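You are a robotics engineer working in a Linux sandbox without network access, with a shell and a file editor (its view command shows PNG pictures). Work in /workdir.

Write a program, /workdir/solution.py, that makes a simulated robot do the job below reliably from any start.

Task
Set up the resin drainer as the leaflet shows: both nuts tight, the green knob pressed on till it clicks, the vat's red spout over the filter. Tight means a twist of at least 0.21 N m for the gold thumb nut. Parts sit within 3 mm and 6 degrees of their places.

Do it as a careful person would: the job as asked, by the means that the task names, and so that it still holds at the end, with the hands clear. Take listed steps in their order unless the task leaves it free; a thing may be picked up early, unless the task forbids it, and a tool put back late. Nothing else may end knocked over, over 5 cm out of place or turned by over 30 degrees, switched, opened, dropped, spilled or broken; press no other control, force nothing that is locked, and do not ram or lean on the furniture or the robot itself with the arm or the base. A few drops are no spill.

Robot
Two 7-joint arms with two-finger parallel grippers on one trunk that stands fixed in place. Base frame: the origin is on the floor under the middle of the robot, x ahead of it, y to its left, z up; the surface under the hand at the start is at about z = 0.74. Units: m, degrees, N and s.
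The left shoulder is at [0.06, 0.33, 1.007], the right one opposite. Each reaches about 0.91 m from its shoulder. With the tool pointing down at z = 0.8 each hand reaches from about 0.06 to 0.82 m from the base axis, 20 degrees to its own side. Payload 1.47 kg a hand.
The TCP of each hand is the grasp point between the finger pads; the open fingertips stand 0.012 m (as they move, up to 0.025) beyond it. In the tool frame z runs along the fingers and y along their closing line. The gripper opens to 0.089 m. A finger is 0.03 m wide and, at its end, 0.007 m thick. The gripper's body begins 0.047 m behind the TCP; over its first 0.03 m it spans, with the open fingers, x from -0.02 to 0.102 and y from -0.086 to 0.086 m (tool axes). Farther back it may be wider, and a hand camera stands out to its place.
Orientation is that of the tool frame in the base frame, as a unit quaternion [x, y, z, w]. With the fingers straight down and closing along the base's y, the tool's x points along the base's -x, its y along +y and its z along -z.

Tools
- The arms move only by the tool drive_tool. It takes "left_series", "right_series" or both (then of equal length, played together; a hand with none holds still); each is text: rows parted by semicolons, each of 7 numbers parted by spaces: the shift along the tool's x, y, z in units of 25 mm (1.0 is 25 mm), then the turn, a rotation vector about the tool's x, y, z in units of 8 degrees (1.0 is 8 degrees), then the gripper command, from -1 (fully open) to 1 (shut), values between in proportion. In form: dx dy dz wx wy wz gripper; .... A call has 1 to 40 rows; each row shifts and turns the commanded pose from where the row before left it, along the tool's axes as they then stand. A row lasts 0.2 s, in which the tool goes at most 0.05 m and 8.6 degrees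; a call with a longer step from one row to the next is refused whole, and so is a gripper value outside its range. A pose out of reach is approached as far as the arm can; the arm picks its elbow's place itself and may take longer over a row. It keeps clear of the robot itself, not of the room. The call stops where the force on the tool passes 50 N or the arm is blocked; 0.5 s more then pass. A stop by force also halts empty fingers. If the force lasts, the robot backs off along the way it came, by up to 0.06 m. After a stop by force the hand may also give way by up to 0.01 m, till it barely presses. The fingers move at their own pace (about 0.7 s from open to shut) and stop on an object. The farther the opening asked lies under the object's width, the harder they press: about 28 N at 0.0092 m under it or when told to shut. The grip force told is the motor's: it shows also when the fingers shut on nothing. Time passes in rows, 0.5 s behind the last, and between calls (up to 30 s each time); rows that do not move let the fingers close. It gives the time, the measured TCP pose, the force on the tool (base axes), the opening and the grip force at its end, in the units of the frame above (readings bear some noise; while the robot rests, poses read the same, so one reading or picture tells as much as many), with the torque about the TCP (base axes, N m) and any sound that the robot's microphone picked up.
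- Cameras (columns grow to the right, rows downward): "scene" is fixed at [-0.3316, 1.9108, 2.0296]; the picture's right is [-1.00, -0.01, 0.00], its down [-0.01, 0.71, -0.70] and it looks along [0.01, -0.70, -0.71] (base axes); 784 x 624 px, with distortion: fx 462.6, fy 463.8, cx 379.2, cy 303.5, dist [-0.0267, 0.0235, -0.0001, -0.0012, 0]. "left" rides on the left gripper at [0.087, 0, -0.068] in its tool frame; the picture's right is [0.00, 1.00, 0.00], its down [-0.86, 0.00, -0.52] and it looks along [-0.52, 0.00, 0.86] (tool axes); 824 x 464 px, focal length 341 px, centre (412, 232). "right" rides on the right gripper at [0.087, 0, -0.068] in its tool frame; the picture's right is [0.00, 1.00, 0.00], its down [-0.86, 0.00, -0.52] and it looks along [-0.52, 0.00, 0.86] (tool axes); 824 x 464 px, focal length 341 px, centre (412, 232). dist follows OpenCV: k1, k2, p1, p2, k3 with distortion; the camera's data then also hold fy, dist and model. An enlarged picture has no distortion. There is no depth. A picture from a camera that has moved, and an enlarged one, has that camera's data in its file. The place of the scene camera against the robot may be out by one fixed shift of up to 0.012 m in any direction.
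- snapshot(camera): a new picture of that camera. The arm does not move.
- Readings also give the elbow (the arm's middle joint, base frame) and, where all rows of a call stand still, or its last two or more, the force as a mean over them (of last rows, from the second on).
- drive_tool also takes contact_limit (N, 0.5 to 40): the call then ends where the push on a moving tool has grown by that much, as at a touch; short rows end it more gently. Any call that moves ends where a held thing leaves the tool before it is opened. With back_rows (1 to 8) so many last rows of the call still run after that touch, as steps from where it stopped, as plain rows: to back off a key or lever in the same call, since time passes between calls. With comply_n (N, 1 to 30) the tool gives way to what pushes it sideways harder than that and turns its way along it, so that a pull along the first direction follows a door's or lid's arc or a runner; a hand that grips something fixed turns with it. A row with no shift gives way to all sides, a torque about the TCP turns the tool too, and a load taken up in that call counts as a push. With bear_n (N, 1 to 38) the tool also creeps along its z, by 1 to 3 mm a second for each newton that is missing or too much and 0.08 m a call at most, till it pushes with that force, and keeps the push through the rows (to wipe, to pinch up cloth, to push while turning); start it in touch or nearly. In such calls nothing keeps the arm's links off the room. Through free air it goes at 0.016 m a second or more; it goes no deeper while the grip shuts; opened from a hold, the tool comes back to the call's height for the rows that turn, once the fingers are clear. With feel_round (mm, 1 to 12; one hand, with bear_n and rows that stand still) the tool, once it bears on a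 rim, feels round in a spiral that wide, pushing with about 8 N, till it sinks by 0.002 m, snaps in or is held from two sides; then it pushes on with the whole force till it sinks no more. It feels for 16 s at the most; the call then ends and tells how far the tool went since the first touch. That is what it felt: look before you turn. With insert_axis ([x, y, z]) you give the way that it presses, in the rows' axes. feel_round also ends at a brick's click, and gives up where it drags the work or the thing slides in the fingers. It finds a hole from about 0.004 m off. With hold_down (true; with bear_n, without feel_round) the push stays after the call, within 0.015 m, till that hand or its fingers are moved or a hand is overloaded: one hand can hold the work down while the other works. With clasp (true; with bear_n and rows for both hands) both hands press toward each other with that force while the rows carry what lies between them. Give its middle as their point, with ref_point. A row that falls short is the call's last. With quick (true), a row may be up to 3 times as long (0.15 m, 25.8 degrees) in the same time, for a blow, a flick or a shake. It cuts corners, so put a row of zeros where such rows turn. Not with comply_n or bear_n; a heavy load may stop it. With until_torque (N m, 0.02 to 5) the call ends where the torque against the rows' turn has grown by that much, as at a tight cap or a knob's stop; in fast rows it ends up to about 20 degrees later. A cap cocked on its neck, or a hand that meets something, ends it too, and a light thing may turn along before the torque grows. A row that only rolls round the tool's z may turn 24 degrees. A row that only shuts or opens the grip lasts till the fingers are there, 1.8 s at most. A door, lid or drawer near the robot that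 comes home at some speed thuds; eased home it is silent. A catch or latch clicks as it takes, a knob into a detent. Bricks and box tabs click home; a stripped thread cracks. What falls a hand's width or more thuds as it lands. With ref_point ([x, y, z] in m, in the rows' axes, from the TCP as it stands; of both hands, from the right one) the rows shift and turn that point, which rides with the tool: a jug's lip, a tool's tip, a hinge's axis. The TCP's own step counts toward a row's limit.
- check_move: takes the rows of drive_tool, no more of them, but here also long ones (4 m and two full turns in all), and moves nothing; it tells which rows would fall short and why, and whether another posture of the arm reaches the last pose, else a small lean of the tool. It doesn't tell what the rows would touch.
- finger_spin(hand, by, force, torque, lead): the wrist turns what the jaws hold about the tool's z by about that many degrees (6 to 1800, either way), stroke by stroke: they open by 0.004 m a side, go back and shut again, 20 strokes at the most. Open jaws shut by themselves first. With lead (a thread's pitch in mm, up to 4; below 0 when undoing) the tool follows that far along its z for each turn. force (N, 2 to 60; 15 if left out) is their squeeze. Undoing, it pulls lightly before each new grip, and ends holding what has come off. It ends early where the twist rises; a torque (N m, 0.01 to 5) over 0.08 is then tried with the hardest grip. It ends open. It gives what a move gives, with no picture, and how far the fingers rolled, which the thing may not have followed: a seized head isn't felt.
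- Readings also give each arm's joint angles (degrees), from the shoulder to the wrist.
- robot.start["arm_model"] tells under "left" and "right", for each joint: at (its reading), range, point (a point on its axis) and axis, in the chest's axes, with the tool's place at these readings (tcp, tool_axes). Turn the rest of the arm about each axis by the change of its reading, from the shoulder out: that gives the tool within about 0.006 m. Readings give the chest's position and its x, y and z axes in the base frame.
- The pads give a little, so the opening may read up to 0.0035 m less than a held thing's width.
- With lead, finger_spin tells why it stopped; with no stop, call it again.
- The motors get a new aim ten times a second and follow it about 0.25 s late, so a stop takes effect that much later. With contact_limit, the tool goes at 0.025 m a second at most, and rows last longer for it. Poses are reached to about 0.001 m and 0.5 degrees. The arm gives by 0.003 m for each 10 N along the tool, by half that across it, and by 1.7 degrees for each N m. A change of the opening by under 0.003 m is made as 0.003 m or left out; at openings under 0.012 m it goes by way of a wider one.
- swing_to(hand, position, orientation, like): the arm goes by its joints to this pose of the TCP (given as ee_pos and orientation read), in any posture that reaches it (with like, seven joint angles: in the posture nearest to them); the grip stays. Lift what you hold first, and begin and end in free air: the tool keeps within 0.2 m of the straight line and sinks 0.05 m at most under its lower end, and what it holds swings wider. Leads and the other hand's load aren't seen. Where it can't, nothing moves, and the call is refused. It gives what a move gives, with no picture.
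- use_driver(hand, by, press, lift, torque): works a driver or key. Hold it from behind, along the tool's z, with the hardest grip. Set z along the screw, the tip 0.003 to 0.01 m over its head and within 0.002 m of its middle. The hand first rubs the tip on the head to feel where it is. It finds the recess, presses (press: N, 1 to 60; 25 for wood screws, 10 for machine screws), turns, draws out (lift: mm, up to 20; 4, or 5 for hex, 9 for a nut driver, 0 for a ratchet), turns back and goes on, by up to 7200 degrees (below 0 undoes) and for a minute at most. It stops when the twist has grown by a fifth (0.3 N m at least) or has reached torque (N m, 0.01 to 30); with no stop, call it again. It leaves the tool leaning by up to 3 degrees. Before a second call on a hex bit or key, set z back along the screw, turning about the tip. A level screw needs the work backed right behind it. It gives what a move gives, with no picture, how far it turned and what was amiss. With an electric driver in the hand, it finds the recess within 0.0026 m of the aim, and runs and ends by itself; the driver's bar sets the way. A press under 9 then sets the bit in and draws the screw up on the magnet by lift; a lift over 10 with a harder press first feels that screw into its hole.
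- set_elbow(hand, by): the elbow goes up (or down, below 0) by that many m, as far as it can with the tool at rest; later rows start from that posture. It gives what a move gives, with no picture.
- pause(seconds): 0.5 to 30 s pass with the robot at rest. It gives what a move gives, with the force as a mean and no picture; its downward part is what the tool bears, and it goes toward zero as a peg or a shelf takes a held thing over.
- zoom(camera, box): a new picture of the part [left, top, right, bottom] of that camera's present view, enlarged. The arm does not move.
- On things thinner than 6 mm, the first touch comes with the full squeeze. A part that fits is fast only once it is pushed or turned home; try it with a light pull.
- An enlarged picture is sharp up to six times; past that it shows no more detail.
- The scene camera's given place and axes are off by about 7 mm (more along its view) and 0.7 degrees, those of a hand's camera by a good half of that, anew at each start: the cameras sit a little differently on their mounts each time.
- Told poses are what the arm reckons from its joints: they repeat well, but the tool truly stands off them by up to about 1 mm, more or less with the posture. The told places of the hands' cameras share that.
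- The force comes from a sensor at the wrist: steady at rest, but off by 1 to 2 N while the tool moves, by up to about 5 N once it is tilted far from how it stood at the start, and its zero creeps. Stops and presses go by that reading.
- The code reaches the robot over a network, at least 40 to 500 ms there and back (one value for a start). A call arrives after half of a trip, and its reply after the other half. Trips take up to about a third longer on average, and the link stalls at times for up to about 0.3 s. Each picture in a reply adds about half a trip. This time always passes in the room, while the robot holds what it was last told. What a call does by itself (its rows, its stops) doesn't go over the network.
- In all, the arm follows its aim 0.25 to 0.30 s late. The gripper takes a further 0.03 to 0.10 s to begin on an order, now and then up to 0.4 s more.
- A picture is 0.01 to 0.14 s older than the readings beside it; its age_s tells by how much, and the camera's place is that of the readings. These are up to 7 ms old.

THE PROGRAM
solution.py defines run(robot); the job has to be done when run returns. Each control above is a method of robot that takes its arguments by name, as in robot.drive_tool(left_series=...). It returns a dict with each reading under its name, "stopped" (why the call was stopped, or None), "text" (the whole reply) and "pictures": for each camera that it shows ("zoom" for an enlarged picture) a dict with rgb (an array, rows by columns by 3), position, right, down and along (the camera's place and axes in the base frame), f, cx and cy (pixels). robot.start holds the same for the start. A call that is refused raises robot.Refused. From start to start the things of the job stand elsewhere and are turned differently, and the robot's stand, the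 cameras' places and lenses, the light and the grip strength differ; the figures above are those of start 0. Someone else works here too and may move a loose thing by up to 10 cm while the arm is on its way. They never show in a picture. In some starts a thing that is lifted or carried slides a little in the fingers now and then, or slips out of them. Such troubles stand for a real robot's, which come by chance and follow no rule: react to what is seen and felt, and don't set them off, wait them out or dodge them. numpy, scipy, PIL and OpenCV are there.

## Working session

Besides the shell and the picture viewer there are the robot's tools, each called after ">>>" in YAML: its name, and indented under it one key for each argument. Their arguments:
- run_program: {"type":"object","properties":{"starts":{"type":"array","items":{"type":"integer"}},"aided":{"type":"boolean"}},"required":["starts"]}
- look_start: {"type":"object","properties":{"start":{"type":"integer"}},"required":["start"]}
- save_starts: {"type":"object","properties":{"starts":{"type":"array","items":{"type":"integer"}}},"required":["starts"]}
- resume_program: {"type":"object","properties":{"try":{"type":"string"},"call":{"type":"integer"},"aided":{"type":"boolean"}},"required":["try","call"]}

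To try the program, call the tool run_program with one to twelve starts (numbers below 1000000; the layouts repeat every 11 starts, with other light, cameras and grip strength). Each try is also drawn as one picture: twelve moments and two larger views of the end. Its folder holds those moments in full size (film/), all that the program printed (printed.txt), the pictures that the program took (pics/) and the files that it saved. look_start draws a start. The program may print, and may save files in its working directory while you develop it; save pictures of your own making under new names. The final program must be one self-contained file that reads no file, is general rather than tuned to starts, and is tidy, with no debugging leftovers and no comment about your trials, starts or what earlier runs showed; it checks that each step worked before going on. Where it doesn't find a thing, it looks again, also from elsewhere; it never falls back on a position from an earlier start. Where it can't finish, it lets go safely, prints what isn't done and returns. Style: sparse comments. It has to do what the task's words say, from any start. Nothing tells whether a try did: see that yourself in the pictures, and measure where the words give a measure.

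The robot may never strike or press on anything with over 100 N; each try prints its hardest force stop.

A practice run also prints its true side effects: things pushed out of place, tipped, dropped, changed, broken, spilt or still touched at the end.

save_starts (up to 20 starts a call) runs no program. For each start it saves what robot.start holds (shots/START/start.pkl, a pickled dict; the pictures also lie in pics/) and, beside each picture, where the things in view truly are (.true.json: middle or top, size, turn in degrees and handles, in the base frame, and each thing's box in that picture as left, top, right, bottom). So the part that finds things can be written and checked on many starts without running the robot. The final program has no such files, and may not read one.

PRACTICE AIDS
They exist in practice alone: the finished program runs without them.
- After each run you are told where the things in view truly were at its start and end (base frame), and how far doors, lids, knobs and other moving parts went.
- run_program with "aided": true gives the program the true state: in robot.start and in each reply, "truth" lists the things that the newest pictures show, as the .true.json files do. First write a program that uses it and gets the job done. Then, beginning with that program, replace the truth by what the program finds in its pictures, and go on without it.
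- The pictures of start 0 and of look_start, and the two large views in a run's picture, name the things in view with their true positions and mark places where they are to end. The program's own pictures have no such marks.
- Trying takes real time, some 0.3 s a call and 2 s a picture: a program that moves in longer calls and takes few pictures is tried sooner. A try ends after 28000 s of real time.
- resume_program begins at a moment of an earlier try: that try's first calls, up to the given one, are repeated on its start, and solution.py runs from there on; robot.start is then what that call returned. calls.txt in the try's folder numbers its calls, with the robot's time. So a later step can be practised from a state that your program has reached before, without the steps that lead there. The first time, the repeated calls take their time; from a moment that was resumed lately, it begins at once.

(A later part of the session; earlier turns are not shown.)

>>> run_program:
  starts: [11,12,13,14,15,16,17,18,19,20,21]
  aided: true

```text
start 11: the program ran to its end; ended at 907 s after 636 calls; force stops 0; side effects: none; picture: runs/024_start11/film.png
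truly, at the start (base frame, m): drainer base middle [0.581, -0.031, 0.761], turned -170.0 degrees; square post middle [0.686, 0.344, 0.837], turned -85.0 degrees; square post middle [0.692, 0.279, 0.837], turned -85.0 degrees; small brown bottle middle [0.667, 0.438, 0.79], turned 94.0 degrees; blue funnel middle [0.833, 0.351, 0.767], turned -92.0 degrees; pink filter middle [0.45, 0.399, 0.759], turned -104.0 degrees; yellow cradle middle [0.48, -0.299, 0.769], turned 39.0 degrees; small black vat middle [0.694, -0.259, 0.754], turned 3.0 degrees; orange scraper middle [0.628, 0.15, 0.808], turned -85.0 degrees; red bottle top middle [0.914, 0.29, 0.749], turned 10.0 degrees; wooden spindle middle [0.493, 0.109, 0.812], turned 172.0 degrees; short paper roll middle [0.468, 0.274, 0.795], turned -84.0 degrees; gold thumb nut middle [0.704, -0.437, 0.747], turned 164.0 degrees; gold thumb nut middle [0.614, -0.451, 0.747], turned -177.0 degrees; green knob middle [0.803, -0.052, 0.749], turned 52.0 degrees
truly, at the end (base frame, m): drainer base middle [0.581, -0.031, 0.761], turned -170.0 degrees; square post middle [0.498, -0.087, 0.845], turned -172.0 degrees; square post middle [0.679, -0.054, 0.845], turned -172.0 degrees; small brown bottle middle [0.574, 0.008, 0.804], turned 29.0 degrees; blue funnel middle [0.574, 0.008, 0.863], turned 161.0 degrees; pink filter middle [0.574, 0.008, 0.883], turned -169.0 degrees; yellow cradle middle [0.586, -0.057, 0.945], turned -170.0 degrees; small black vat middle [0.587, -0.063, 0.965], turned -170.0 degrees; orange scraper middle [0.69, 0.03, 0.816], turned -170.0 degrees; red bottle top middle [0.636, 0.035, 0.763], turned 21.0 degrees; wooden spindle middle [0.476, -0.009, 0.825], turned 151.0 degrees; short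 paper roll middle [0.477, -0.009, 0.825], turned -134.0 degrees; gold thumb nut middle [0.679, -0.054, 0.931], turned -176.0 degrees; gold thumb nut middle [0.498, -0.087, 0.931], turned -111.0 degrees; green knob middle [0.476, -0.009, 0.896], turned 46.0 degrees
907 The drainer is set up.

start 12: the program ran to its end; ended at 445 s after 345 calls; force stops 0; side effects: ds scraper is still touched; picture: runs/024_start12/film.png
truly, at the start (base frame, m): drainer base middle [0.654, -0.112, 0.761], turned -89.0 degrees; square post middle [0.599, 0.32, 0.837], turned -77.0 degrees; square post middle [0.614, 0.256, 0.837], turned -77.0 degrees; small brown bottle middle [0.743, 0.164, 0.79], turned -116.0 degrees; blue funnel middle [0.598, 0.402, 0.759], turned 162.0 degrees; pink filter middle [0.909, 0.3, 0.759], turned 156.0 degrees; yellow cradle middle [0.529, -0.397, 0.769], turned -64.0 degrees; small black vat middle [0.895, -0.112, 0.754], turned -74.0 degrees; orange scraper middle [0.568, 0.12, 0.808], turned -77.0 degrees; red bottle top middle [0.629, 0.443, 0.749], turned 176.0 degrees; wooden spindle middle [0.798, 0.29, 0.812], turned 175.0 degrees; short paper roll middle [0.469, 0.011, 0.795], turned 30.0 degrees; gold thumb nut middle [0.668, -0.625, 0.747], turned -87.0 degrees; gold thumb nut middle [0.699, -0.414, 0.747], turned -169.0 degrees; green knob middle [0.811, 0.026, 0.749], turned -7.0 degrees; wooden parts block middle [0.576, 0.222, 0.757], turned -77.0 degrees
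truly, at the end (base frame, m): drainer base middle [0.629, 0.022, 0.761], turned -80.0 degrees; square post middle [0.584, 0.379, 0.837], turned -80.0 degrees; square post middle [0.596, 0.315, 0.837], turned -80.0 degrees; small brown bottle middle [0.743, 0.164, 0.79], turned -116.0 degrees; blue funnel middle [0.634, 0.48, 0.76], turned 12.0 degrees; pink filter middle [0.909, 0.3, 0.759], turned 156.0 degrees; yellow cradle middle [0.529, -0.397, 0.769], turned -64.0 degrees; small black vat middle [0.895, -0.112, 0.754], turned -74.0 degrees; orange scraper middle [0.28, 0.401, 1.083], turned -69.0 degrees; red bottle top middle [0.561, 0.077, 0.763], turned 127.0 degrees; wooden spindle middle [0.798, 0.29, 0.812], turned 175.0 degrees; short paper roll middle [0.469, 0.011, 0.795], turned 30.0 degrees; gold thumb nut middle [0.668, -0.625, 0.747], turned -87.0 degrees; gold thumb nut middle [0.699, -0.414, 0.747], turned -169.0 degrees; green knob middle [0.811, 0.026, 0.749], turned -7.0 degrees
376 the scraper does not go into its place; trying again
378 the cap is not where it was; trying again
383 the scraper met something as it was set down; trying again
388 the scraper met something as it was set down; trying again
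394 the scraper met something as it was set down; trying again
398 the scraper met something as it was set down; trying again
403 the scraper met something as it was set down; trying again
408 the scraper met something as it was set down; trying again
413 the scraper met something as it was set down; trying again
418 the scraper met something as it was set down; trying again
423 the scraper met something as it was set down; trying again
428 the scraper met something as it was set down; trying again
433 the scraper met something as it was set down; trying again
438 the scraper met something as it was set down; trying again
443 the scraper met something as it was set down
445 Not done: cap, scraper, bottle, spindle, funnel, roll, filter, knob, post1, post2, cradle, nut1, nut2, vat

start 13: the program ran to its end; ended at 960 s after 505 calls; force stops 0; side effects: none; picture: runs/024_start13/film.png
truly, at the start (base frame, m): drainer base middle [0.55, -0.006, 0.761], turned 175.0 degrees; square post middle [0.673, 0.405, 0.837], turned -90.0 degrees; square post middle [0.673, 0.34, 0.837], turned -90.0 degrees; small brown bottle middle [0.657, 0.493, 0.79], turned -93.0 degrees; blue funnel middle [0.514, 0.443, 0.767], turned 150.0 degrees; pink filter middle [0.384, 0.211, 0.759], turned -179.0 degrees; yellow cradle middle [0.498, -0.355, 0.769], turned -88.0 degrees; small black vat middle [0.664, -0.205, 0.754], turned -72.0 degrees; orange scraper middle [0.598, 0.218, 0.808], turned -90.0 degrees; red bottle top middle [0.793, 0.324, 0.749], turned 118.0 degrees; wooden spindle middle [0.496, 0.122, 0.812], turned 71.0 degrees; short paper roll middle [0.873, 0.049, 0.795], turned 110.0 degrees; gold thumb nut middle [0.598, -0.357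, 0.747], turned -23.0 degrees; gold thumb nut middle [0.63, -0.419, 0.747], turned -173.0 degrees; green knob middle [0.888, 0.423, 0.749], turned -111.0 degrees; wooden parts block middle [0.628, 0.315, 0.757], turned -90.0 degrees
truly, at the end (base frame, m): drainer base middle [0.55, -0.006, 0.761], turned 175.0 degrees; square post middle [0.454, -0.037, 0.845], turned -97.0 degrees; square post middle [0.638, -0.054, 0.845], turned 173.0 degrees; small brown bottle middle [0.554, 0.033, 0.804], turned -122.0 degrees; blue funnel middle [0.554, 0.033, 0.863], turned 100.0 degrees; pink filter middle [0.554, 0.033, 0.883], turned -170.0 degrees; yellow cradle middle [0.547, -0.032, 0.945], turned 175.0 degrees; small black vat middle [0.547, -0.038, 0.965], turned 175.0 degrees; orange scraper middle [0.671, 0.023, 0.816], turned 175.0 degrees; red bottle top middle [0.621, 0.044, 0.763], turned 113.0 degrees; wooden spindle middle [0.454, 0.043, 0.825], turned 49.0 degrees; short paper roll middle [0.454, 0.043, 0.825], turned 165.0 degrees; gold thumb nut middle [0.454, -0.037, 0.931], turned -16.0 degrees; green knob middle [0.454, 0.043, 0.896], turned -72.0 degrees
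960 The drainer is set up.

start 14: the program ran to its end; ended at 135 s after 86 calls; force stops 0; side effects: none; picture: runs/024_start14/film.png
truly, at the start (base frame, m): drainer base middle [0.469, -0.026, 0.761], turned 13.0 degrees; square post middle [0.675, 0.328, 0.837], turned -90.0 degrees; square post middle [0.675, 0.263, 0.837], turned -90.0 degrees; small brown bottle middle [0.88, 0.417, 0.79], turned 143.0 degrees; blue funnel middle [0.857, 0.214, 0.767], turned 21.0 degrees; pink filter middle [0.484, 0.177, 0.759], turned -99.0 degrees; yellow cradle middle [0.605, -0.307, 0.769], turned 68.0 degrees; small black vat middle [0.763, -0.01, 0.754], turned -108.0 degrees; orange scraper middle [0.6, 0.141, 0.808], turned -90.0 degrees; red bottle top middle [0.524, 0.427, 0.749], turned -32.0 degrees; wooden spindle middle [0.461, 0.318, 0.812], turned -172.0 degrees; short paper roll middle [0.758, 0.262, 0.795], turned 10.0 degrees; gold thumb nut middle [0.704, -0.509, 0.747], turned -103.0 degrees; gold thumb nut middle [0.736, -0.446, 0.747], turned 86.0 degrees; green knob middle [0.747, 0.115, 0.749], turned -13.0 degrees; wooden parts block middle [0.63, 0.238, 0.757], turned -90.0 degrees
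truly, at the end (base frame, m): drainer base middle [0.469, -0.026, 0.761], turned 13.0 degrees; square post middle [0.675, 0.328, 0.837], turned -90.0 degrees; square post middle [0.675, 0.263, 0.837], turned -90.0 degrees; small brown bottle middle [0.957, 0.384, 0.79], turned 144.0 degrees; blue funnel middle [0.857, 0.214, 0.767], turned 21.0 degrees; pink filter middle [0.484, 0.177, 0.759], turned -99.0 degrees; yellow cradle middle [0.605, -0.307, 0.769], turned 68.0 degrees; small black vat middle [0.763, -0.01, 0.754], turned -108.0 degrees; orange scraper middle [0.363, -0.09, 0.816], turned -167.0 degrees; red bottle top middle [0.416, -0.095, 0.763], turned -125.0 degrees; wooden spindle middle [0.461, 0.318, 0.812], turned -172.0 degrees; short paper roll middle [0.758, 0.262, 0.795], turned 10.0 degrees; gold thumb nut middle [0.736, -0.446, 0.747], turned 86.0 degrees; green knob middle [0.747, 0.115, 0.749], turned -13.0 degrees
114 the bottle is not where it was; trying again
114 the bottle can't be taken where it seems to be; trying again
116 the bottle can't be taken where it seems to be; trying again
118 the bottle can't be taken where it seems to be; trying again
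120 the bottle can't be taken where it seems to be; trying again
122 the bottle can't be taken where it seems to be; trying again
124 the bottle can't be taken where it seems to be; trying again
126 the bottle can't be taken where it seems to be; trying again
128 the bottle can't be taken where it seems to be; trying again
129 the bottle can't be taken where it seems to be; trying again
135 Not done: bottle, spindle, funnel, roll, filter, knob, post1, post2, cradle, nut1, nut2, vat

start 15: the program ran to its end; ended at 1656 s after 844 calls; force stops 0; side effects: none; picture: runs/024_start15/film.png
truly, at the start (base frame, m): drainer base middle [0.55, 0.09, 0.761], turned -14.0 degrees; square post middle [0.673, 0.455, 0.837], turned -90.0 degrees; square post middle [0.673, 0.39, 0.837], turned -90.0 degrees; small brown bottle middle [0.916, 0.247, 0.79], turned 89.0 degrees; blue funnel middle [0.836, 0.396, 0.767], turned 145.0 degrees; pink filter middle [0.476, 0.292, 0.759], turned -96.0 degrees; yellow cradle middle [0.43, -0.165, 0.769], turned 71.0 degrees; small black vat middle [0.698, -0.252, 0.754], turned -13.0 degrees; orange scraper middle [0.598, 0.268, 0.808], turned -90.0 degrees; red bottle top middle [0.752, 0.488, 0.749], turned 110.0 degrees; wooden spindle middle [0.67, -0.064, 0.812], turned -127.0 degrees; short paper roll middle [0.487, 0.486, 0.795], turned 174.0 degrees; gold thumb nut middle [0.681, -0.428, 0.747], turned -151.0 degrees; green knob middle [0.808, 0.24, 0.749], turned 12.0 degrees
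truly, at the end (base frame, m): drainer base middle [0.55, 0.09, 0.761], turned -14.0 degrees; square post middle [0.673, 0.455, 0.837], turned -90.0 degrees; square post middle [0.474, 0.15, 0.846], turned 166.0 degrees; small brown bottle middle [0.541, 0.051, 0.804], turned -2.0 degrees; blue funnel middle [0.54, 0.05, 0.863], turned 132.0 degrees; yellow cradle middle [0.569, 0.12, 0.923], turned -11.0 degrees; small black vat middle [0.698, -0.252, 0.754], turned -13.0 degrees; orange scraper middle [0.425, 0.08, 0.816], turned 166.0 degrees; red bottle top middle [0.472, 0.052, 0.763], turned -9.0 degrees; short paper roll middle [0.637, 0.027, 0.825], turned 90.0 degrees
868 the post does not go into its place; trying again
877 the post met something as it was set down; trying again
908 the post has slipped out of the fingers; trying again
912 the left arm stopped: stopped (left hand): the held thing left the tool; the commanded pose is now the measured one; trying again
1016 the cradle is not seen to sit right; trying again
1082 the cradle is nowhere to be seen; trying again
1138 the cradle is nowhere to be seen; trying again
1202 the cradle is nowhere to be seen; trying again
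1260 the cradle is nowhere to be seen; trying again
1316 the cradle is nowhere to be seen; trying again
1378 the cradle is nowhere to be seen; trying again
1408 there is no free route for the right arm
1434 the cradle is nowhere to be seen; trying again
1461 there is no free route for the right arm
1485 the cradle is nowhere to be seen; trying again
1512 there is no free route for the right arm
1533 the cradle is nowhere to be seen; trying again
1591 the cradle is nowhere to be seen; trying again
1650 the cradle is nowhere to be seen; trying again
1656 Not done: cradle, nut1, nut2, vat

start 16: the program ran to its end; ended at 1377 s after 839 calls; force stops 0; side effects: none; picture: runs/024_start16/film.png
truly, at the start (base frame, m): drainer base middle [0.653, 0.051, 0.761], turned -90.0 degrees; square post middle [0.684, 0.45, 0.837], turned -92.0 degrees; square post middle [0.682, 0.385, 0.837], turned -92.0 degrees; small brown bottle middle [0.492, 0.075, 0.79], turned -82.0 degrees; blue funnel middle [0.811, 0.188, 0.767], turned -51.0 degrees; pink filter middle [0.426, 0.189, 0.759], turned 1.0 degrees; yellow cradle middle [0.43, -0.144, 0.769], turned 177.0 degrees; small black vat middle [0.74, -0.198, 0.754], turned 0.0 degrees; orange scraper middle [0.602, 0.265, 0.808], turned -92.0 degrees; red bottle top middle [0.928, 0.384, 0.749], turned 24.0 degrees; wooden spindle middle [0.473, 0.378, 0.812], turned 60.0 degrees; short paper roll middle [0.616, 0.553, 0.795], turned 132.0 degrees; gold thumb nut middle [0.679, -0.374, 0.747], turned 7.0 degrees; gold thumb nut middle [0.632, -0.142, 0.747], turned 45.0 degrees; leaflet middle [0.901, -0.328, 0.873], turned -89.0 degrees
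truly, at the end (base frame, m): drainer base middle [0.653, 0.051, 0.761], turned -90.0 degrees; square post middle [0.693, 0.143, 0.845], turned -92.0 degrees; square post middle [0.693, -0.041, 0.845], turned 178.0 degrees; small brown bottle middle [0.613, 0.052, 0.804], turned -97.0 degrees; blue funnel middle [0.613, 0.051, 0.863], turned -80.0 degrees; pink filter middle [0.613, 0.051, 0.883], turned 2.0 degrees; yellow cradle middle [0.679, 0.052, 0.945], turned -90.0 degrees; small black vat middle [0.75, -0.165, 0.754], turned 2.0 degrees; orange scraper middle [0.613, 0.169, 0.816], turned -90.0 degrees; red bottle top middle [0.597, 0.117, 0.763], turned 99.0 degrees; wooden spindle middle [0.613, -0.049, 0.825], turned 76.0 degrees; short paper roll middle [0.614, -0.048, 0.825], turned 43.0 degrees; gold thumb nut middle [0.693, -0.041, 0.931], turned -74.0 degrees; gold thumb nut middle [0.693, 0.143, 0.931], turned 4.0 degrees; green knob middle [0.613, -0.049, 0.896], turned -60.0 degrees
184 the cap is not where it was; trying again
438 the cap is not where it was; trying again
500 the fingers met something on their way to the cradle; trying again
508 the fingers met something on their way to the cradle; trying again
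517 the fingers met something on their way to the cradle; trying again
527 the fingers met something on their way to the cradle; trying again
540 the fingers met something on their way to the cradle; trying again
549 the fingers met something on their way to the cradle; trying again
559 the fingers met something on their way to the cradle; trying again
576 the fingers met something on their way to the cradle; trying again
807 the cap is not where it was; trying again
1208 the fingers met something on their way to the vat; trying again
1219 the fingers met something on their way to the vat; trying again
1232 the fingers met something on their way to the vat; trying again
1244 the fingers met something on their way to the vat; trying again
1259 the fingers met something on their way to the vat; trying again
1275 the fingers met something on their way to the vat; trying again
1292 the vat is not where it was; trying again
1314 the vat is not where it was; trying again
1338 the fingers met something on their way to the vat; trying again
1350 the fingers met something on their way to the vat; trying again
1363 the fingers met something on their way to the vat; trying again
1373 the fingers met something on their way to the vat; trying again
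1377 Not done: vat

start 17: the program ran to its end; ended at 1572 s after 834 calls; force stops 0; side effects: none; picture: runs/024_start17/film.png
truly, at the start (base frame, m): drainer base middle [0.671, 0.059, 0.761], turned -94.0 degrees; square post middle [0.673, 0.455, 0.837], turned -90.0 degrees; square post middle [0.673, 0.39, 0.837], turned -90.0 degrees; small brown bottle middle [0.913, 0.184, 0.79], turned -34.0 degrees; blue funnel middle [0.739, 0.495, 0.767], turned 87.0 degrees; pink filter middle [0.412, 0.246, 0.759], turned -161.0 degrees; yellow cradle middle [0.481, -0.26, 0.769], turned -118.0 degrees; small black vat middle [0.671, -0.199, 0.754], turned 1.0 degrees; orange scraper middle [0.598, 0.268, 0.808], turned -90.0 degrees; red bottle top middle [0.596, 0.579, 0.749], turned -169.0 degrees; wooden spindle middle [0.484, 0.424, 0.812], turned 38.0 degrees; short paper roll middle [0.897, 0.376, 0.795], turned -68.0 degrees; gold thumb nut middle [0.658, -0.456, 0.747], turned 143.0 degrees; gold thumb nut middle [0.751, -0.182, 0.747], turned -175.0 degrees; green knob middle [0.491, 0.187, 0.749], turned -15.0 degrees; wooden parts block middle [0.628, 0.365, 0.757], turned -90.0 degrees
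truly, at the end (base frame, m): drainer base middle [0.671, 0.059, 0.761], turned -94.0 degrees; square post middle [0.704, -0.035, 0.846], turned 84.0 degrees; square post middle [0.717, 0.148, 0.846], turned -96.0 degrees; small brown bottle middle [0.63, 0.062, 0.804], turned -50.0 degrees; blue funnel middle [0.63, 0.061, 0.863], turned 69.0 degrees; pink filter middle [0.63, 0.062, 0.883], turned -180.0 degrees; yellow cradle middle [0.696, 0.058, 0.945], turned -94.0 degrees; small black vat middle [0.676, -0.177, 0.754], turned 1.0 degrees; orange scraper middle [0.639, 0.177, 0.816], turned -94.0 degrees; red bottle top middle [0.62, 0.128, 0.763], turned 141.0 degrees; wooden spindle middle [0.625, -0.038, 0.825], turned -71.0 degrees; short paper roll middle [0.625, -0.039, 0.825], turned -88.0 degrees; gold thumb nut middle [0.716, 0.148, 0.931], turned -136.0 degrees; gold thumb nut middle [0.704, -0.035, 0.931], turned -153.0 degrees; green knob middle [0.625, -0.038, 0.896], turned -63.0 degrees
407 the cap is not where it was; trying again
495 the fingers met something on their way to the cradle; trying again
503 the cradle is not where it was; trying again
556 the fingers met something on their way to the cradle; trying again
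566 the fingers met something on their way to the cradle; trying again
580 the fingers met something on their way to the cradle; trying again
589 the fingers met something on their way to the cradle; trying again
599 the fingers met something on their way to the cradle; trying again
1327 the fingers met something on their way to the vat; trying again
1347 the fingers met something on their way to the vat; trying again
1365 the fingers met something on their way to the vat; trying again
1386 the fingers met something on their way to the vat; trying again
1406 the fingers met something on their way to the vat; trying again
1424 the fingers met something on their way to the vat; trying again
1444 the vat is not where it was; trying again
1472 the vat is not where it was; trying again
1497 the vat is not where it was; trying again
1522 the vat is not where it was; trying again
1546 the vat is not where it was; trying again
1569 the vat is not where it was; trying again
1572 Not done: vat

start 18: the program ran to its end; ended at 563 s after 377 calls; force stops 0; side effects: ds post0 is still touched; picture: runs/024_start18/film.png
truly, at the start (base frame, m): drainer base middle [0.566, -0.056, 0.761], turned -28.0 degrees; square post middle [0.561, 0.359, 0.837], turned -88.0 degrees; square post middle [0.564, 0.294, 0.837], turned -88.0 degrees; small brown bottle middle [0.843, 0.414, 0.79], turned 58.0 degrees; blue funnel middle [0.39, 0.286, 0.759], turned 34.0 degrees; pink filter middle [0.676, 0.449, 0.759], turned -72.0 degrees; yellow cradle middle [0.426, -0.337, 0.769], turned -158.0 degrees; small black vat middle [0.7, -0.292, 0.754], turned -12.0 degrees; orange scraper middle [0.494, 0.168, 0.808], turned -88.0 degrees; red bottle top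 middle [0.682, 0.368, 0.749], turned -71.0 degrees; wooden spindle middle [0.927, 0.329, 0.812], turned 158.0 degrees; short paper roll middle [0.734, 0.18, 0.795], turned 133.0 degrees; gold thumb nut middle [0.597, -0.549, 0.747], turned 103.0 degrees; gold thumb nut middle [0.676, -0.471, 0.747], turned -102.0 degrees; green knob middle [0.813, -0.024, 0.749], turned 116.0 degrees
truly, at the end (base frame, m): drainer base middle [0.566, -0.056, 0.761], turned -28.0 degrees; square post middle [0.283, 0.396, 1.116], turned 171.0 degrees; square post middle [0.504, 0.023, 0.845], turned -119.0 degrees; small brown bottle middle [0.548, -0.09, 0.804], turned 30.0 degrees; blue funnel middle [0.547, -0.09, 0.863], turned -118.0 degrees; pink filter middle [0.548, -0.09, 0.883], turned -133.0 degrees; yellow cradle middle [0.426, -0.337, 0.769], turned -158.0 degrees; small black vat middle [0.7, -0.292, 0.754], turned -12.0 degrees; orange scraper middle [0.443, -0.035, 0.816], turned -29.0 degrees; short paper roll middle [0.635, -0.139, 0.825], turned 105.0 degrees; green knob middle [0.635, -0.138, 0.896], turned 103.0 degrees
289 the filter has slipped out of the fingers; trying again
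421 the left arm stopped: stopped (left hand): the held thing left the tool; the commanded pose is now the measured one; trying again
423 the post has slipped out of the fingers; trying again
486 the post is not where it was; trying again
511 the post met something as it was set down; trying again
516 the post met something as it was set down; trying again
521 the post met something as it was set down; trying again
526 the post met something as it was set down; trying again
531 the post met something as it was set down; trying again
536 the post met something as it was set down; trying again
540 the post met something as it was set down; trying again
546 the post met something as it was set down; trying again
550 the post met something as it was set down; trying again
556 the post met something as it was set down; trying again
560 the post met something as it was set down
563 Not done: post2, cradle, nut1, nut2, vat

start 19: the program ran to its end; ended at 852 s after 538 calls; force stops 0; side effects: none; picture: runs/024_start19/film.png
truly, at the start (base frame, m): drainer base middle [0.518, -0.156, 0.761], turned -175.0 degrees; square post middle [0.701, 0.208, 0.837], turned -97.0 degrees; square post middle [0.694, 0.143, 0.837], turned -97.0 degrees; small brown bottle middle [0.49, 0.197, 0.79], turned -87.0 degrees; blue funnel middle [0.507, 0.107, 0.767], turned 168.0 degrees; pink filter middle [0.649, 0.392, 0.759], turned -12.0 degrees; yellow cradle middle [0.526, -0.465, 0.769], turned -104.0 degrees; small black vat middle [0.71, -0.376, 0.754], turned -4.0 degrees; orange scraper middle [0.605, 0.03, 0.808], turned -97.0 degrees; red bottle top middle [0.918, 0.275, 0.749], turned -114.0 degrees; wooden spindle middle [0.809, 0.028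, 0.812], turned 58.0 degrees; short paper roll middle [0.9, 0.094, 0.795], turned -128.0 degrees; gold thumb nut middle [0.652, -0.558, 0.747], turned -114.0 degrees; gold thumb nut middle [0.667, -0.493, 0.747], turned -150.0 degrees; green knob middle [0.735, -0.137, 0.749], turned -5.0 degrees
truly, at the end (base frame, m): drainer base middle [0.518, -0.156, 0.761], turned -175.0 degrees; square post middle [0.43, -0.204, 0.845], turned -177.0 degrees; square post middle [0.613, -0.188, 0.845], turned -177.0 degrees; small brown bottle middle [0.515, -0.117, 0.804], turned -82.0 degrees; blue funnel middle [0.515, -0.117, 0.863], turned 113.0 degrees; pink filter middle [0.515, -0.118, 0.883], turned -53.0 degrees; yellow cradle middle [0.521, -0.182, 0.945], turned -175.0 degrees; small black vat middle [0.522, -0.188, 0.965], turned -175.0 degrees; orange scraper middle [0.63, -0.107, 0.816], turned -175.0 degrees; red bottle top middle [0.579, -0.095, 0.763], turned -142.0 degrees; short paper roll middle [0.416, -0.125, 0.825], turned -169.0 degrees; gold thumb nut middle [0.43, -0.204, 0.931], turned -52.0 degrees; gold thumb nut middle [0.613, -0.188, 0.931], turned -131.0 degrees; green knob middle [0.415, -0.125, 0.896], turned 28.0 degrees
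500 the nut has slipped out of the fingers; trying again
852 The drainer is set up.

start 20: the program ran to its end; ended at 719 s after 509 calls; force stops 0; side effects: none; picture: runs/024_start20/film.png
truly, at the start (base frame, m): drainer base middle [0.467, -0.081, 0.761], turned -15.0 degrees; square post middle [0.69, 0.281, 0.837], turned -81.0 degrees; square post middle [0.699, 0.217, 0.837], turned -81.0 degrees; small brown bottle middle [0.693, -0.062, 0.79], turned -166.0 degrees; blue funnel middle [0.728, 0.358, 0.767], turned -107.0 degrees; pink filter middle [0.478, 0.262, 0.759], turned -49.0 degrees; yellow cradle middle [0.427, -0.365, 0.769], turned -148.0 degrees; small black vat middle [0.702, -0.391, 0.754], turned -14.0 degrees; orange scraper middle [0.644, 0.084, 0.808], turned -81.0 degrees; red bottle top middle [0.495, 0.132, 0.749], turned 94.0 degrees; wooden spindle middle [0.769, -0.007, 0.812], turned -22.0 degrees; short paper roll middle [0.831, 0.334, 0.795], turned -174.0 degrees; gold thumb nut middle [0.651, -0.245, 0.747], turned -28.0 degrees; gold thumb nut middle [0.589, -0.616, 0.747], turned 64.0 degrees; green knob middle [0.818, 0.101, 0.749], turned 89.0 degrees; wooden parts block middle [0.659, 0.185, 0.757], turned -81.0 degrees
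truly, at the end (base frame, m): drainer base middle [0.467, -0.081, 0.761], turned -15.0 degrees; square post middle [0.389, -0.018, 0.846], turned -107.0 degrees; square post middle [0.567, -0.066, 0.846], turned -107.0 degrees; small brown bottle middle [0.457, -0.119, 0.804], turned -91.0 degrees; blue funnel middle [0.457, -0.119, 0.863], turned 180.0 degrees; pink filter middle [0.457, -0.12, 0.883], turned -124.0 degrees; yellow cradle middle [0.475, -0.056, 0.945], turned -15.0 degrees; small black vat middle [0.476, -0.049, 0.966], turned -15.0 degrees; orange scraper middle [0.342, -0.088, 0.816], turned 165.0 degrees; red bottle top middle [0.389, -0.118, 0.763], turned 74.0 degrees; wooden spindle middle [0.554, -0.146, 0.825], turned -39.0 degrees; short paper roll middle [0.554, -0.146, 0.825], turned 116.0 degrees; gold thumb nut middle [0.389, -0.018, 0.931], turned -24.0 degrees; gold thumb nut middle [0.566, -0.067, 0.931], turned 159.0 degrees; green knob middle [0.554, -0.146, 0.896], turned 43.0 degrees
686 the vat has slipped out of the fingers; trying again
719 The drainer is set up.

start 21: the program ran to its end; ended at 1120 s after 755 calls; force stops 0; side effects: none; picture: runs/024_start21/film.png
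truly, at the start (base frame, m): drainer base middle [0.598, -0.002, 0.761], turned -10.0 degrees; square post middle [0.692, 0.454, 0.837], turned -92.0 degrees; square post middle [0.689, 0.389, 0.837], turned -92.0 degrees; small brown bottle middle [0.712, 0.176, 0.79], turned -48.0 degrees; blue funnel middle [0.503, 0.448, 0.767], turned -122.0 degrees; pink filter middle [0.539, 0.178, 0.759], turned -163.0 degrees; yellow cradle middle [0.458, -0.187, 0.769], turned 0.0 degrees; small black vat middle [0.684, -0.22, 0.754], turned 179.0 degrees; orange scraper middle [0.609, 0.269, 0.808], turned -92.0 degrees; red bottle top middle [0.909, 0.315, 0.749], turned -44.0 degrees; wooden spindle middle [0.842, 0.106, 0.812], turned 85.0 degrees; short paper roll middle [0.849, 0.528, 0.795], turned -51.0 degrees; gold thumb nut middle [0.517, -0.343, 0.747], turned 6.0 degrees; gold thumb nut middle [0.594, -0.33, 0.747], turned -178.0 degrees; green knob middle [0.764, 0.301, 0.749], turned 169.0 degrees
truly, at the end (base frame, m): drainer base middle [0.598, -0.002, 0.761], turned -10.0 degrees; square post middle [0.696, 0.021, 0.845], turned 168.0 degrees; square post middle [0.515, 0.054, 0.845], turned -102.0 degrees; small brown bottle middle [0.591, -0.041, 0.804], turned -88.0 degrees; blue funnel middle [0.592, -0.041, 0.863], turned 152.0 degrees; pink filter middle [0.592, -0.041, 0.883], turned -174.0 degrees; yellow cradle middle [0.602, 0.024, 0.945], turned -10.0 degrees; small black vat middle [0.603, 0.03, 0.965], turned -10.0 degrees; orange scraper middle [0.475, -0.02, 0.816], turned 169.0 degrees; red bottle top middle [0.523, -0.045, 0.763], turned -84.0 degrees; short paper roll middle [0.69, -0.058, 0.825], turned -75.0 degrees; gold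 thumb nut middle [0.696, 0.021, 0.931], turned 86.0 degrees; gold thumb nut middle [0.515, 0.054, 0.931], turned -143.0 degrees; green knob middle [0.69, -0.059, 0.896], turned 129.0 degrees
100 the knob is not where it was; trying again
1120 The drainer is set up.
```

```bash
cd /workdir; ls; ls runs | tail -20; wc -l src/*.py; ls dev
```

```text
__pycache__
bak
dev
pics
runs
shots
solution.py
src
start0
015_start7
016_start4
017_start4
018_start0
019_start4
020_start4
021_start4
022_start0
023_start4
024_start11
024_start12
024_start13
024_start14
024_start15
024_start16
024_start17
024_start18
024_start19
024_start20
024_start21
   108 src/a_math.py
    87 src/b_kin.py
   105 src/c_shape.py
   221 src/d_parts.py
   199 src/e_view.py
    71 src/f_clear.py
   207 src/g_plan.py
   121 src/h_rig.py
   192 src/i_fit.py
   244 src/j_world.py
   169 src/k_tactics.py
   324 src/l_worker.py
   185 src/m_job.py
  2233 total
S.pkl
build.py
bundle.py
debug.py
ed.py
exp0.py
fake.py
kin0.py
lg.py
lib0.py
load.py
mont.py
plan_view.py
rect.py
s0.py
shape2.py
shapefit.py
shapes_p.py
t_dry.py
t_held.py
t_held0.py
t_hue.py
t_plan.py
t_sim.py
t_survey.py
t_wrench.py
truth.py
```

```bash
cd /workdir; cat src/l_worker.py
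```

```text
# ---------------------------------------------------------------- looking, taking and putting

SURVEY = (("left", (0.44, 0.36, 1.10), (0,), -15), ("right", (0.40, -0.25, 1.10), (0,), -15),
          ("right", (0.60, -0.38, 1.10), (90, -90), -25), ("right", (0.74, -0.17, 1.11), (180,), -35),
          ("right", (0.36, -0.33, 1.12), (120, 150, 180, 210, 240), 0), ("left", (0.60, 0.10, 1.10), (90, -90), -25),
          ("left", (0.77, 0.30, 1.10), (180,), -38))
# The cradle goes down with one end higher, so that its holes find their studs one at a time.
TIPPED = mm(-92) @ rot_y(-1.7) @ mm(92)


class Hold:
    """A part in a hand: its pose in the tool frame as gripped and as last seen, and where it came from."""

    def __init__(self, name, hand, grip, pose, opening, origin, carrier):
        self.name, self.hand, self.grip, self.gripped, self.pose = name, hand, grip, pose, pose
        self.opening, self.origin, self.carrier = opening, origin, carrier
        self.shape = "pinched roll" if name == "roll" else name


class Worker:
    def __init__(self, robot):
        self.rig, self.world, self.held = Rig(robot), World(), None
        self.tactics, self.sweeps = Tactics(self.rig, self.world), 0

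    def travel(self, hand, joints, opening=None, park=True):
        rig = self.rig
        if park:
            self.park(other(hand))
        if opening is not None and opening < rig.asked[hand]:
            rig.jaws(hand, opening)
        load = skin_balls(self.held.name, self.held.pose) if self.held and self.held.hand == hand else None
        route = Planner(rig, hand, self.world.room(), self.world.poses).route(joints, rig.opening(hand), load)
        if route is None:
            raise Trouble(f"there is no free route for the {hand} arm")
        for posture in route:
            rig.swing(hand, posture)
            self.feel()
        if opening is not None and opening > rig.asked[hand]:
            rig.jaws(hand, opening)

    def park(self, hand):
        parked = self.tactics.parked.get(hand)
        if parked is not None and np.abs(self.rig.joints(hand) - parked)[:6].max() > 8:
            parked[6] = np.clip(self.rig.joints(hand)[6], parked[6] - 20, parked[6] + 20).clip(-150, 150)
            self.travel(hand, parked, park=False)

    def sweep(self):
        """Pictures of the whole bench from above, from other places each time."""
        views, rng = [], np.random.default_rng(self.sweeps)
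        spread, self.sweeps = min(self.sweeps, 1), self.sweeps + 1
        for hand, place, yaws, pitch in SURVEY:
            place, yaws = place + spread * rng.uniform(-0.07, 0.05, 3) * [1, 1, 0], np.add(yaws, spread * rng.uniform(-35, 35))
            planner = Planner(self.rig, hand, self.world.room(), self.world.poses, self.tactics.parked.get(other(hand)))
            way = planner.way(shift(*place) @ hand_down(yaws, pitch), Stroke(), Stroke())
            if way:
                try:
                    self.travel(hand, way.joints, WIDEST)
                except Trouble as trouble:
                    print(trouble)
                views.append(self.rig.snapshot(hand))
        return views

    def survey(self):
        first = [self.rig.view(hand, self.rig.state["pictures"][hand]) for hand in HANDS]
        self.world.survey(first + self.sweep())
        self.tactics.choose_parking()

    def search(self, name):
        """Look for a missing thing: round where it was from several sides, then everywhere."""
        last, views = self.world.lost[name], []
        for _ in range(3 if last is not None else 0):
            near = middle(name, last)
            way = self.tactics.viewpoint(np.array([*near[:2], BENCH + 0.03]), [view.camera[:3, 3] for view in views])
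            if way:
                self.travel(way.hand, way.joints)
                views.append(self.rig.snapshot(way.hand))
                if self.world.find(name, views, near, 0.85 if len(views) == 1 else 0.65):
                    return
        if not self.world.find(name, views + self.sweep(), enough=0.5):
            raise Trouble(f"the {kind(name)} is nowhere to be seen")

    def picture(self, hand, close=None):
        """A picture, and an enlarged one round close if that is given, with the held part fitted in them."""
        views = [self.rig.snapshot(hand)]
        if close is not None:
            views.append(self.rig.zoom(hand, close, 0.045))
        if self.held:
            self.fit_held(views)
            for view in views:
                view.screens.append((part(self.held.name).mesh, view.tool @ self.held.pose))
        return views

    def fit_held(self, views):
        """Follow the part in the fingers, where it may have slid or turned."""
        held, others, tool = self.held, self.world.bodies(), views[0].tool
        pads = tool @ shift(0, 0, 0.012)
        still = fit(Guess(held.shape, tool @ held.gripped, (0.7, 0.3, 0.25, 0.4, 1.0, 0.4), pads), views, others)
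        slid = fit(Guess(held.shape, still.pose, (4, 0.5, 5, 1.0, 6, 0.5), pads), views, others)
        if slid.support(still) > max(0.55, still.support(slid) + 0.3) and slid.support() > still.support() + 0.08:
            still, held.gripped = slid, inverse(tool) @ slid.pose
        held.pose = inverse(tool) @ still.pose

    def look(self, hand, *names, around=False, close=None):
        """Bring the named things up to date, and with around also check the others that are in view."""
        world, views = self.world, self.picture(hand, close)
        changed = []
        for name in dict.fromkeys([*names, *(world.poses if around else ())]):
            if name not in world.poses or name == "leaflet":
                continue
            near = np.linalg.norm(middle(name, world.poses[name]) - views[0].tool[:3, 3]) < 0.15 + part(name).mesh.radius
            support = world.refit(name, views) if name in names or near and name not in world.placed else None
            if not support and world.gone(name, views):
                doubt = 2
            elif name in names and name not in world.placed and support is not None:
                doubt = 2 if not support else 1 if support < 0.55 else 0
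            else:
                doubt = 0
            if doubt and name in world.placed:
                world.lose(name, world.poses[name])
                changed.append(name)
            elif doubt and world.follow(name, views, keep=doubt < 2):
                changed.append(name)
        if changed:
            raise Moved(f"the {kind(changed[0])} is not where it was")
        return views

    def feel(self):
        """Check that the held part is still between the fingers."""
        held = self.held
        if held and self.rig.opening(held.hand) < held.opening - max(0.006, 0.2 * held.opening):
            self.world.lose(held.name, self.here())
            self.world.fallen.add(held.name)
            self.held = None
            raise Moved(f"the {kind(held.name)} has slipped out of the fingers")

    def reach(self, name, way):
        """Bring the open fingers round a part, aiming anew from each picture."""
        rig, world, hand = self.rig, self.world, way.hand
        offset = inverse(world.poses[name]) @ way.pose
        self.travel(hand, way.joints, way.come.opening)
        start = rig.tool(hand)
        try:
            for share in (0.4, 0.0):
                self.look(hand, name, around=share > 0)
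                goal = way.come.poses(world.poses[name] @ offset, share)
                if rig.drive(hand, goal, speed=0.025, contact_limit=6)["stopped"]:
                    world.follow(name, self.picture(hand))
                    raise Trouble(f"the fingers met something on their way to the {kind(name)}")
            self.look(hand, name)
            if apart(rig.tool(hand), world.poses[name] @ offset) > 0.0018:
                rig.drive(hand, world.poses[name] @ offset, speed=0.02, contact_limit=6)
        except Trouble:
            rig.drive(hand, start, contact_limit=15)
            raise
        return start

    def pick(self, name, way):
        rig, world, hand, grip = self.rig, self.world, way.hand, way.grip
        start = self.reach(name, way)
        soft = name == "roll"
        rig.jaws(hand, max(0.0, grip.width - (0.009 if soft else 0.015)))
        if not (-0.007 if soft else -0.004) < rig.opening(hand) - grip.width < 0.003:
            rig.jaws(hand, grip.wide)
            rig.drive(hand, start, contact_limit=15)
            world.follow(name, self.picture(hand))
            raise Trouble(f"the fingers did not close properly on the {kind(name)}")
        tool, carrier = rig.tool(hand), world.on.get(name)
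        origin = world.take(name)
        in_hand = inverse(tool) @ origin
        self.held = Hold(name, hand, grip, centred(name, in_hand, grip), rig.opening(hand), origin, carrier)
        self.picture(hand)
        rig.drive(hand, way.go.poses(tool, 1), speed=0.04)
        self.feel()

    def here(self):
        return self.rig.tool(self.held.hand) @ self.held.pose

    def height(self, goal):
        """How far the held part is above a goal."""
        return self.here()[2, 3] - goal[2, 3]

    def carry(self, *goals, **options):
        """Move the held part straight through the poses."""
        stopped = self.rig.drive(self.held.hand, *(goals @ inverse(self.held.pose)), **options)["stopped"]
        self.feel()
        return stopped

    def lower(self, goal, depth, limit=4):
        """Down past the rim and on till the part rests. Tells how far above the goal it is then."""
        if not (depth and self.carry(shift(0, 0, depth - 0.005) @ goal, speed=0.008, contact_limit=limit)):
            if self.height(goal) < 0.016 or not self.carry(shift(0, 0, 0.006) @ goal, speed=0.02, contact_limit=limit):
                self.carry(shift(0, 0, -0.005 - 0.0006 * limit) @ goal, speed=0.012, contact_limit=limit)
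        return self.height(goal)

    def hover(self, goals, depth):
        """Bring the held part over one of the goals. Tells the way and which goal it is."""
        held = self.held
        way = self.tactics.put(self.tactics.planner(held.hand), held.name, held.pose, held.grip, goals, depth)
        if not way:
            raise Trouble(f"the {kind(held.name)} can't be put there as it is held")
        self.travel(held.hand, way.joints)
        return way

    def release(self, way):
        held, rig = self.held, self.rig
        self.world.poses[held.name] = self.here()
        self.held = None
        rig.jaws(held.hand, held.grip.loose)
        rig.drive(held.hand, way.go.poses(rig.tool(held.hand), 1), speed=0.06)

    def set_down(self, goals, depth=0.0):
        """Put the held part on the bench, or back into the block."""
        held, world = self.held, self.world
        way = self.hover(goals, depth)
        goal = goals[way.index]
        self.look(held.hand, around=True)
        self.carry(shift(0, 0, depth + 0.005) @ goal, speed=0.025, contact_limit=5)
        if self.lower(goal, depth) > 0.005:
            self.carry(shift(0, 0, depth + HOVER) @ goal, speed=0.04)
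            raise Trouble(f"the {kind(held.name)} met something as it was set down")
        self.release(way)
        world.poses[held.name], world.on[held.name] = goal, "block" if depth else None
        self.look(held.hand, held.name)

    def put_away(self):
        """Free the hand after a mishap."""
        held, world = self.held, self.world
        options = [(alike(held.name, held.origin), SEATS[held.name].depth)] * (held.carrier == "block")
        near = self.rig.tool(held.hand)[:3, 3]
        options += [(self.tactics.resting(held.name, spot, rest), 0.0)
                    for rest in part(held.name).rests[held.name == "scraper":] for spot in self.tactics.spots(held.name, near)]
        for goals, depth in options:
            if self.tactics.put(self.tactics.planner(held.hand), held.name, held.pose, held.grip, goals, depth):
                return self.set_down(goals, depth)
        raise Trouble(f"there is no place to set the {kind(held.name)} down")

    def insert(self):
        """Put the held part into its seat, and let go only once it is all the way in."""
        held, world, misses = self.held, self.world, []
        name, hand = held.name, held.hand
        depth = SEATS[name].depth - THREAD * (kind(name) == "nut")
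        way = self.hover(alike(name, world.entry(name)), depth)
        for _ in range(6):
            goal = self.aim(way.index, depth) @ (TIPPED if name == "cradle" else np.eye(4))
            if self.feel_in(goal, depth, misses):
                break
            self.carry(shift(0, 0, depth + HOVER - self.height(goal)) @ self.here(), speed=0.03)
        else:
            raise Trouble(f"the {kind(name)} does not go into its place")
        if name in ("cradle", "vat"):
            self.carry(self.here() @ (mm(0, -7) if name == "vat" else inverse(TIPPED)), speed=0.008, contact_limit=2.5)
        self.release(way)
        world.poses[name] = world.entry(name) if kind(name) == "nut" else alike(name, world.seat(name))[way.index]
        world.placed.add(name)
        world.on[name] = SEATS[name].parent
        self.confirm(hand, name)

    def aim(self, index, depth):
        """Come down to just over the seat, picture by picture. Tells the pose to lower the part to."""
        held, world = self.held, self.world
        name, under = held.name, world.under(held.name)

        def goal():
            return alike(name, world.entry(name))[index]

        def close():
            return None if name in ("cradle", "vat") else goal()[:3, 3] + Z * depth

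        if kind(name) in ("roll", "knob", "nut", "cradle"):
            self.carry(shift(0, 0, depth + 0.04) @ goal(), speed=0.06, contact_limit=8)
        self.look(held.hand, *under, around=True, close=close() if kind(name) in ("roll", "knob", "nut") else None)
        for _ in range(3):
            self.carry(shift(0, 0, depth + 0.007) @ goal(), speed=0.025, contact_limit=4)
            views = self.picture(held.hand, close())
            for below in under[-2:] if name == "cradle" else under[-1:]:
                world.refit(below, views, (0.7, 0.7, 0, 0, 0, 0.1))
            if np.linalg.norm((self.here() - goal())[:2, 3]) < 0.003:
                break
            self.carry(shift(0, 0, depth + HOVER) @ goal(), speed=0.04)
        return goal()

    def feel_in(self, goal, depth, misses):
        """Touch down at one likely place after another till the part goes in. Tells whether it did."""
        held, height = self.held, depth
        for _ in range(14):
            seen = (goal @ inverse(held.pose) @ held.gripped)[:2, 3]
            aim = shift(*next_try([at[:2] - seen for at in misses if abs(at[2] - height) < 0.003]), 0) @ goal
            clear = max(self.height(goal), height + 0.002)
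            self.carry(shift(0, 0, clear - self.height(goal)) @ self.here(), shift(0, 0, clear) @ aim,
                       speed=0.02, contact_limit=6)
            height = self.lower(aim, min(depth, clear))
            if 0.002 < height < 0.6 * depth:
                height = self.lower(aim, 0, 9)
            if height < min(0.5 * depth, 0.009):
                return True
            misses.append(np.append((self.rig.tool(held.hand) @ held.gripped)[:2, 3], height))
        return False

    def confirm(self, hand, name):
        """See that a part which was let go sits where it belongs."""
        world = self.world
        views = self.look(hand, *world.under(name), around=True)
        if not (world.refit(name, views, (2, 2, 2, 1.5, 1.5, 2)) or 0) > 0.5 or not world.sits(name):
            world.lose(name, world.poses[name])
            raise Moved(f"the {kind(name)} is not seen to sit right")


def next_try(misses):
    """The likeliest place of a seat's mouth, round where it is seen, given the places where it is not."""
    spots = np.mgrid[-20:21, -20:21].reshape(2, -1).T * 0.00025
    odds = 1 / (1 + (spots ** 2).sum(1) / 0.0025 ** 2) ** 2
    for miss in misses:
        odds *= 1 - 0.9 * np.exp(-((spots - miss) ** 2).sum(1) / 0.00085 ** 2)
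    return spots[odds.argmax()]


def centred(name, in_hand, grip):
    """The part's pose in the tool frame once the pads have squared and centred it."""
    ideal = inverse(alike(name, np.eye(4)) @ grip.pose)
    ideal = ideal[np.argmax([np.trace(pose[:3, :3].T @ in_hand[:3, :3]) for pose in ideal])]
    pads = np.array([0, 0, fingertip(grip.width) - 0.012])
    x, _, z = apply(in_hand @ inverse(ideal), pads[None])[0]
    about_y = np.degrees(turn_between(np.eye(4), in_hand @ inverse(ideal))[1])
    return shift(x, 0, z) @ rot_y(about_y) @ shift(*-pads) @ inverse(grip.pose)
```

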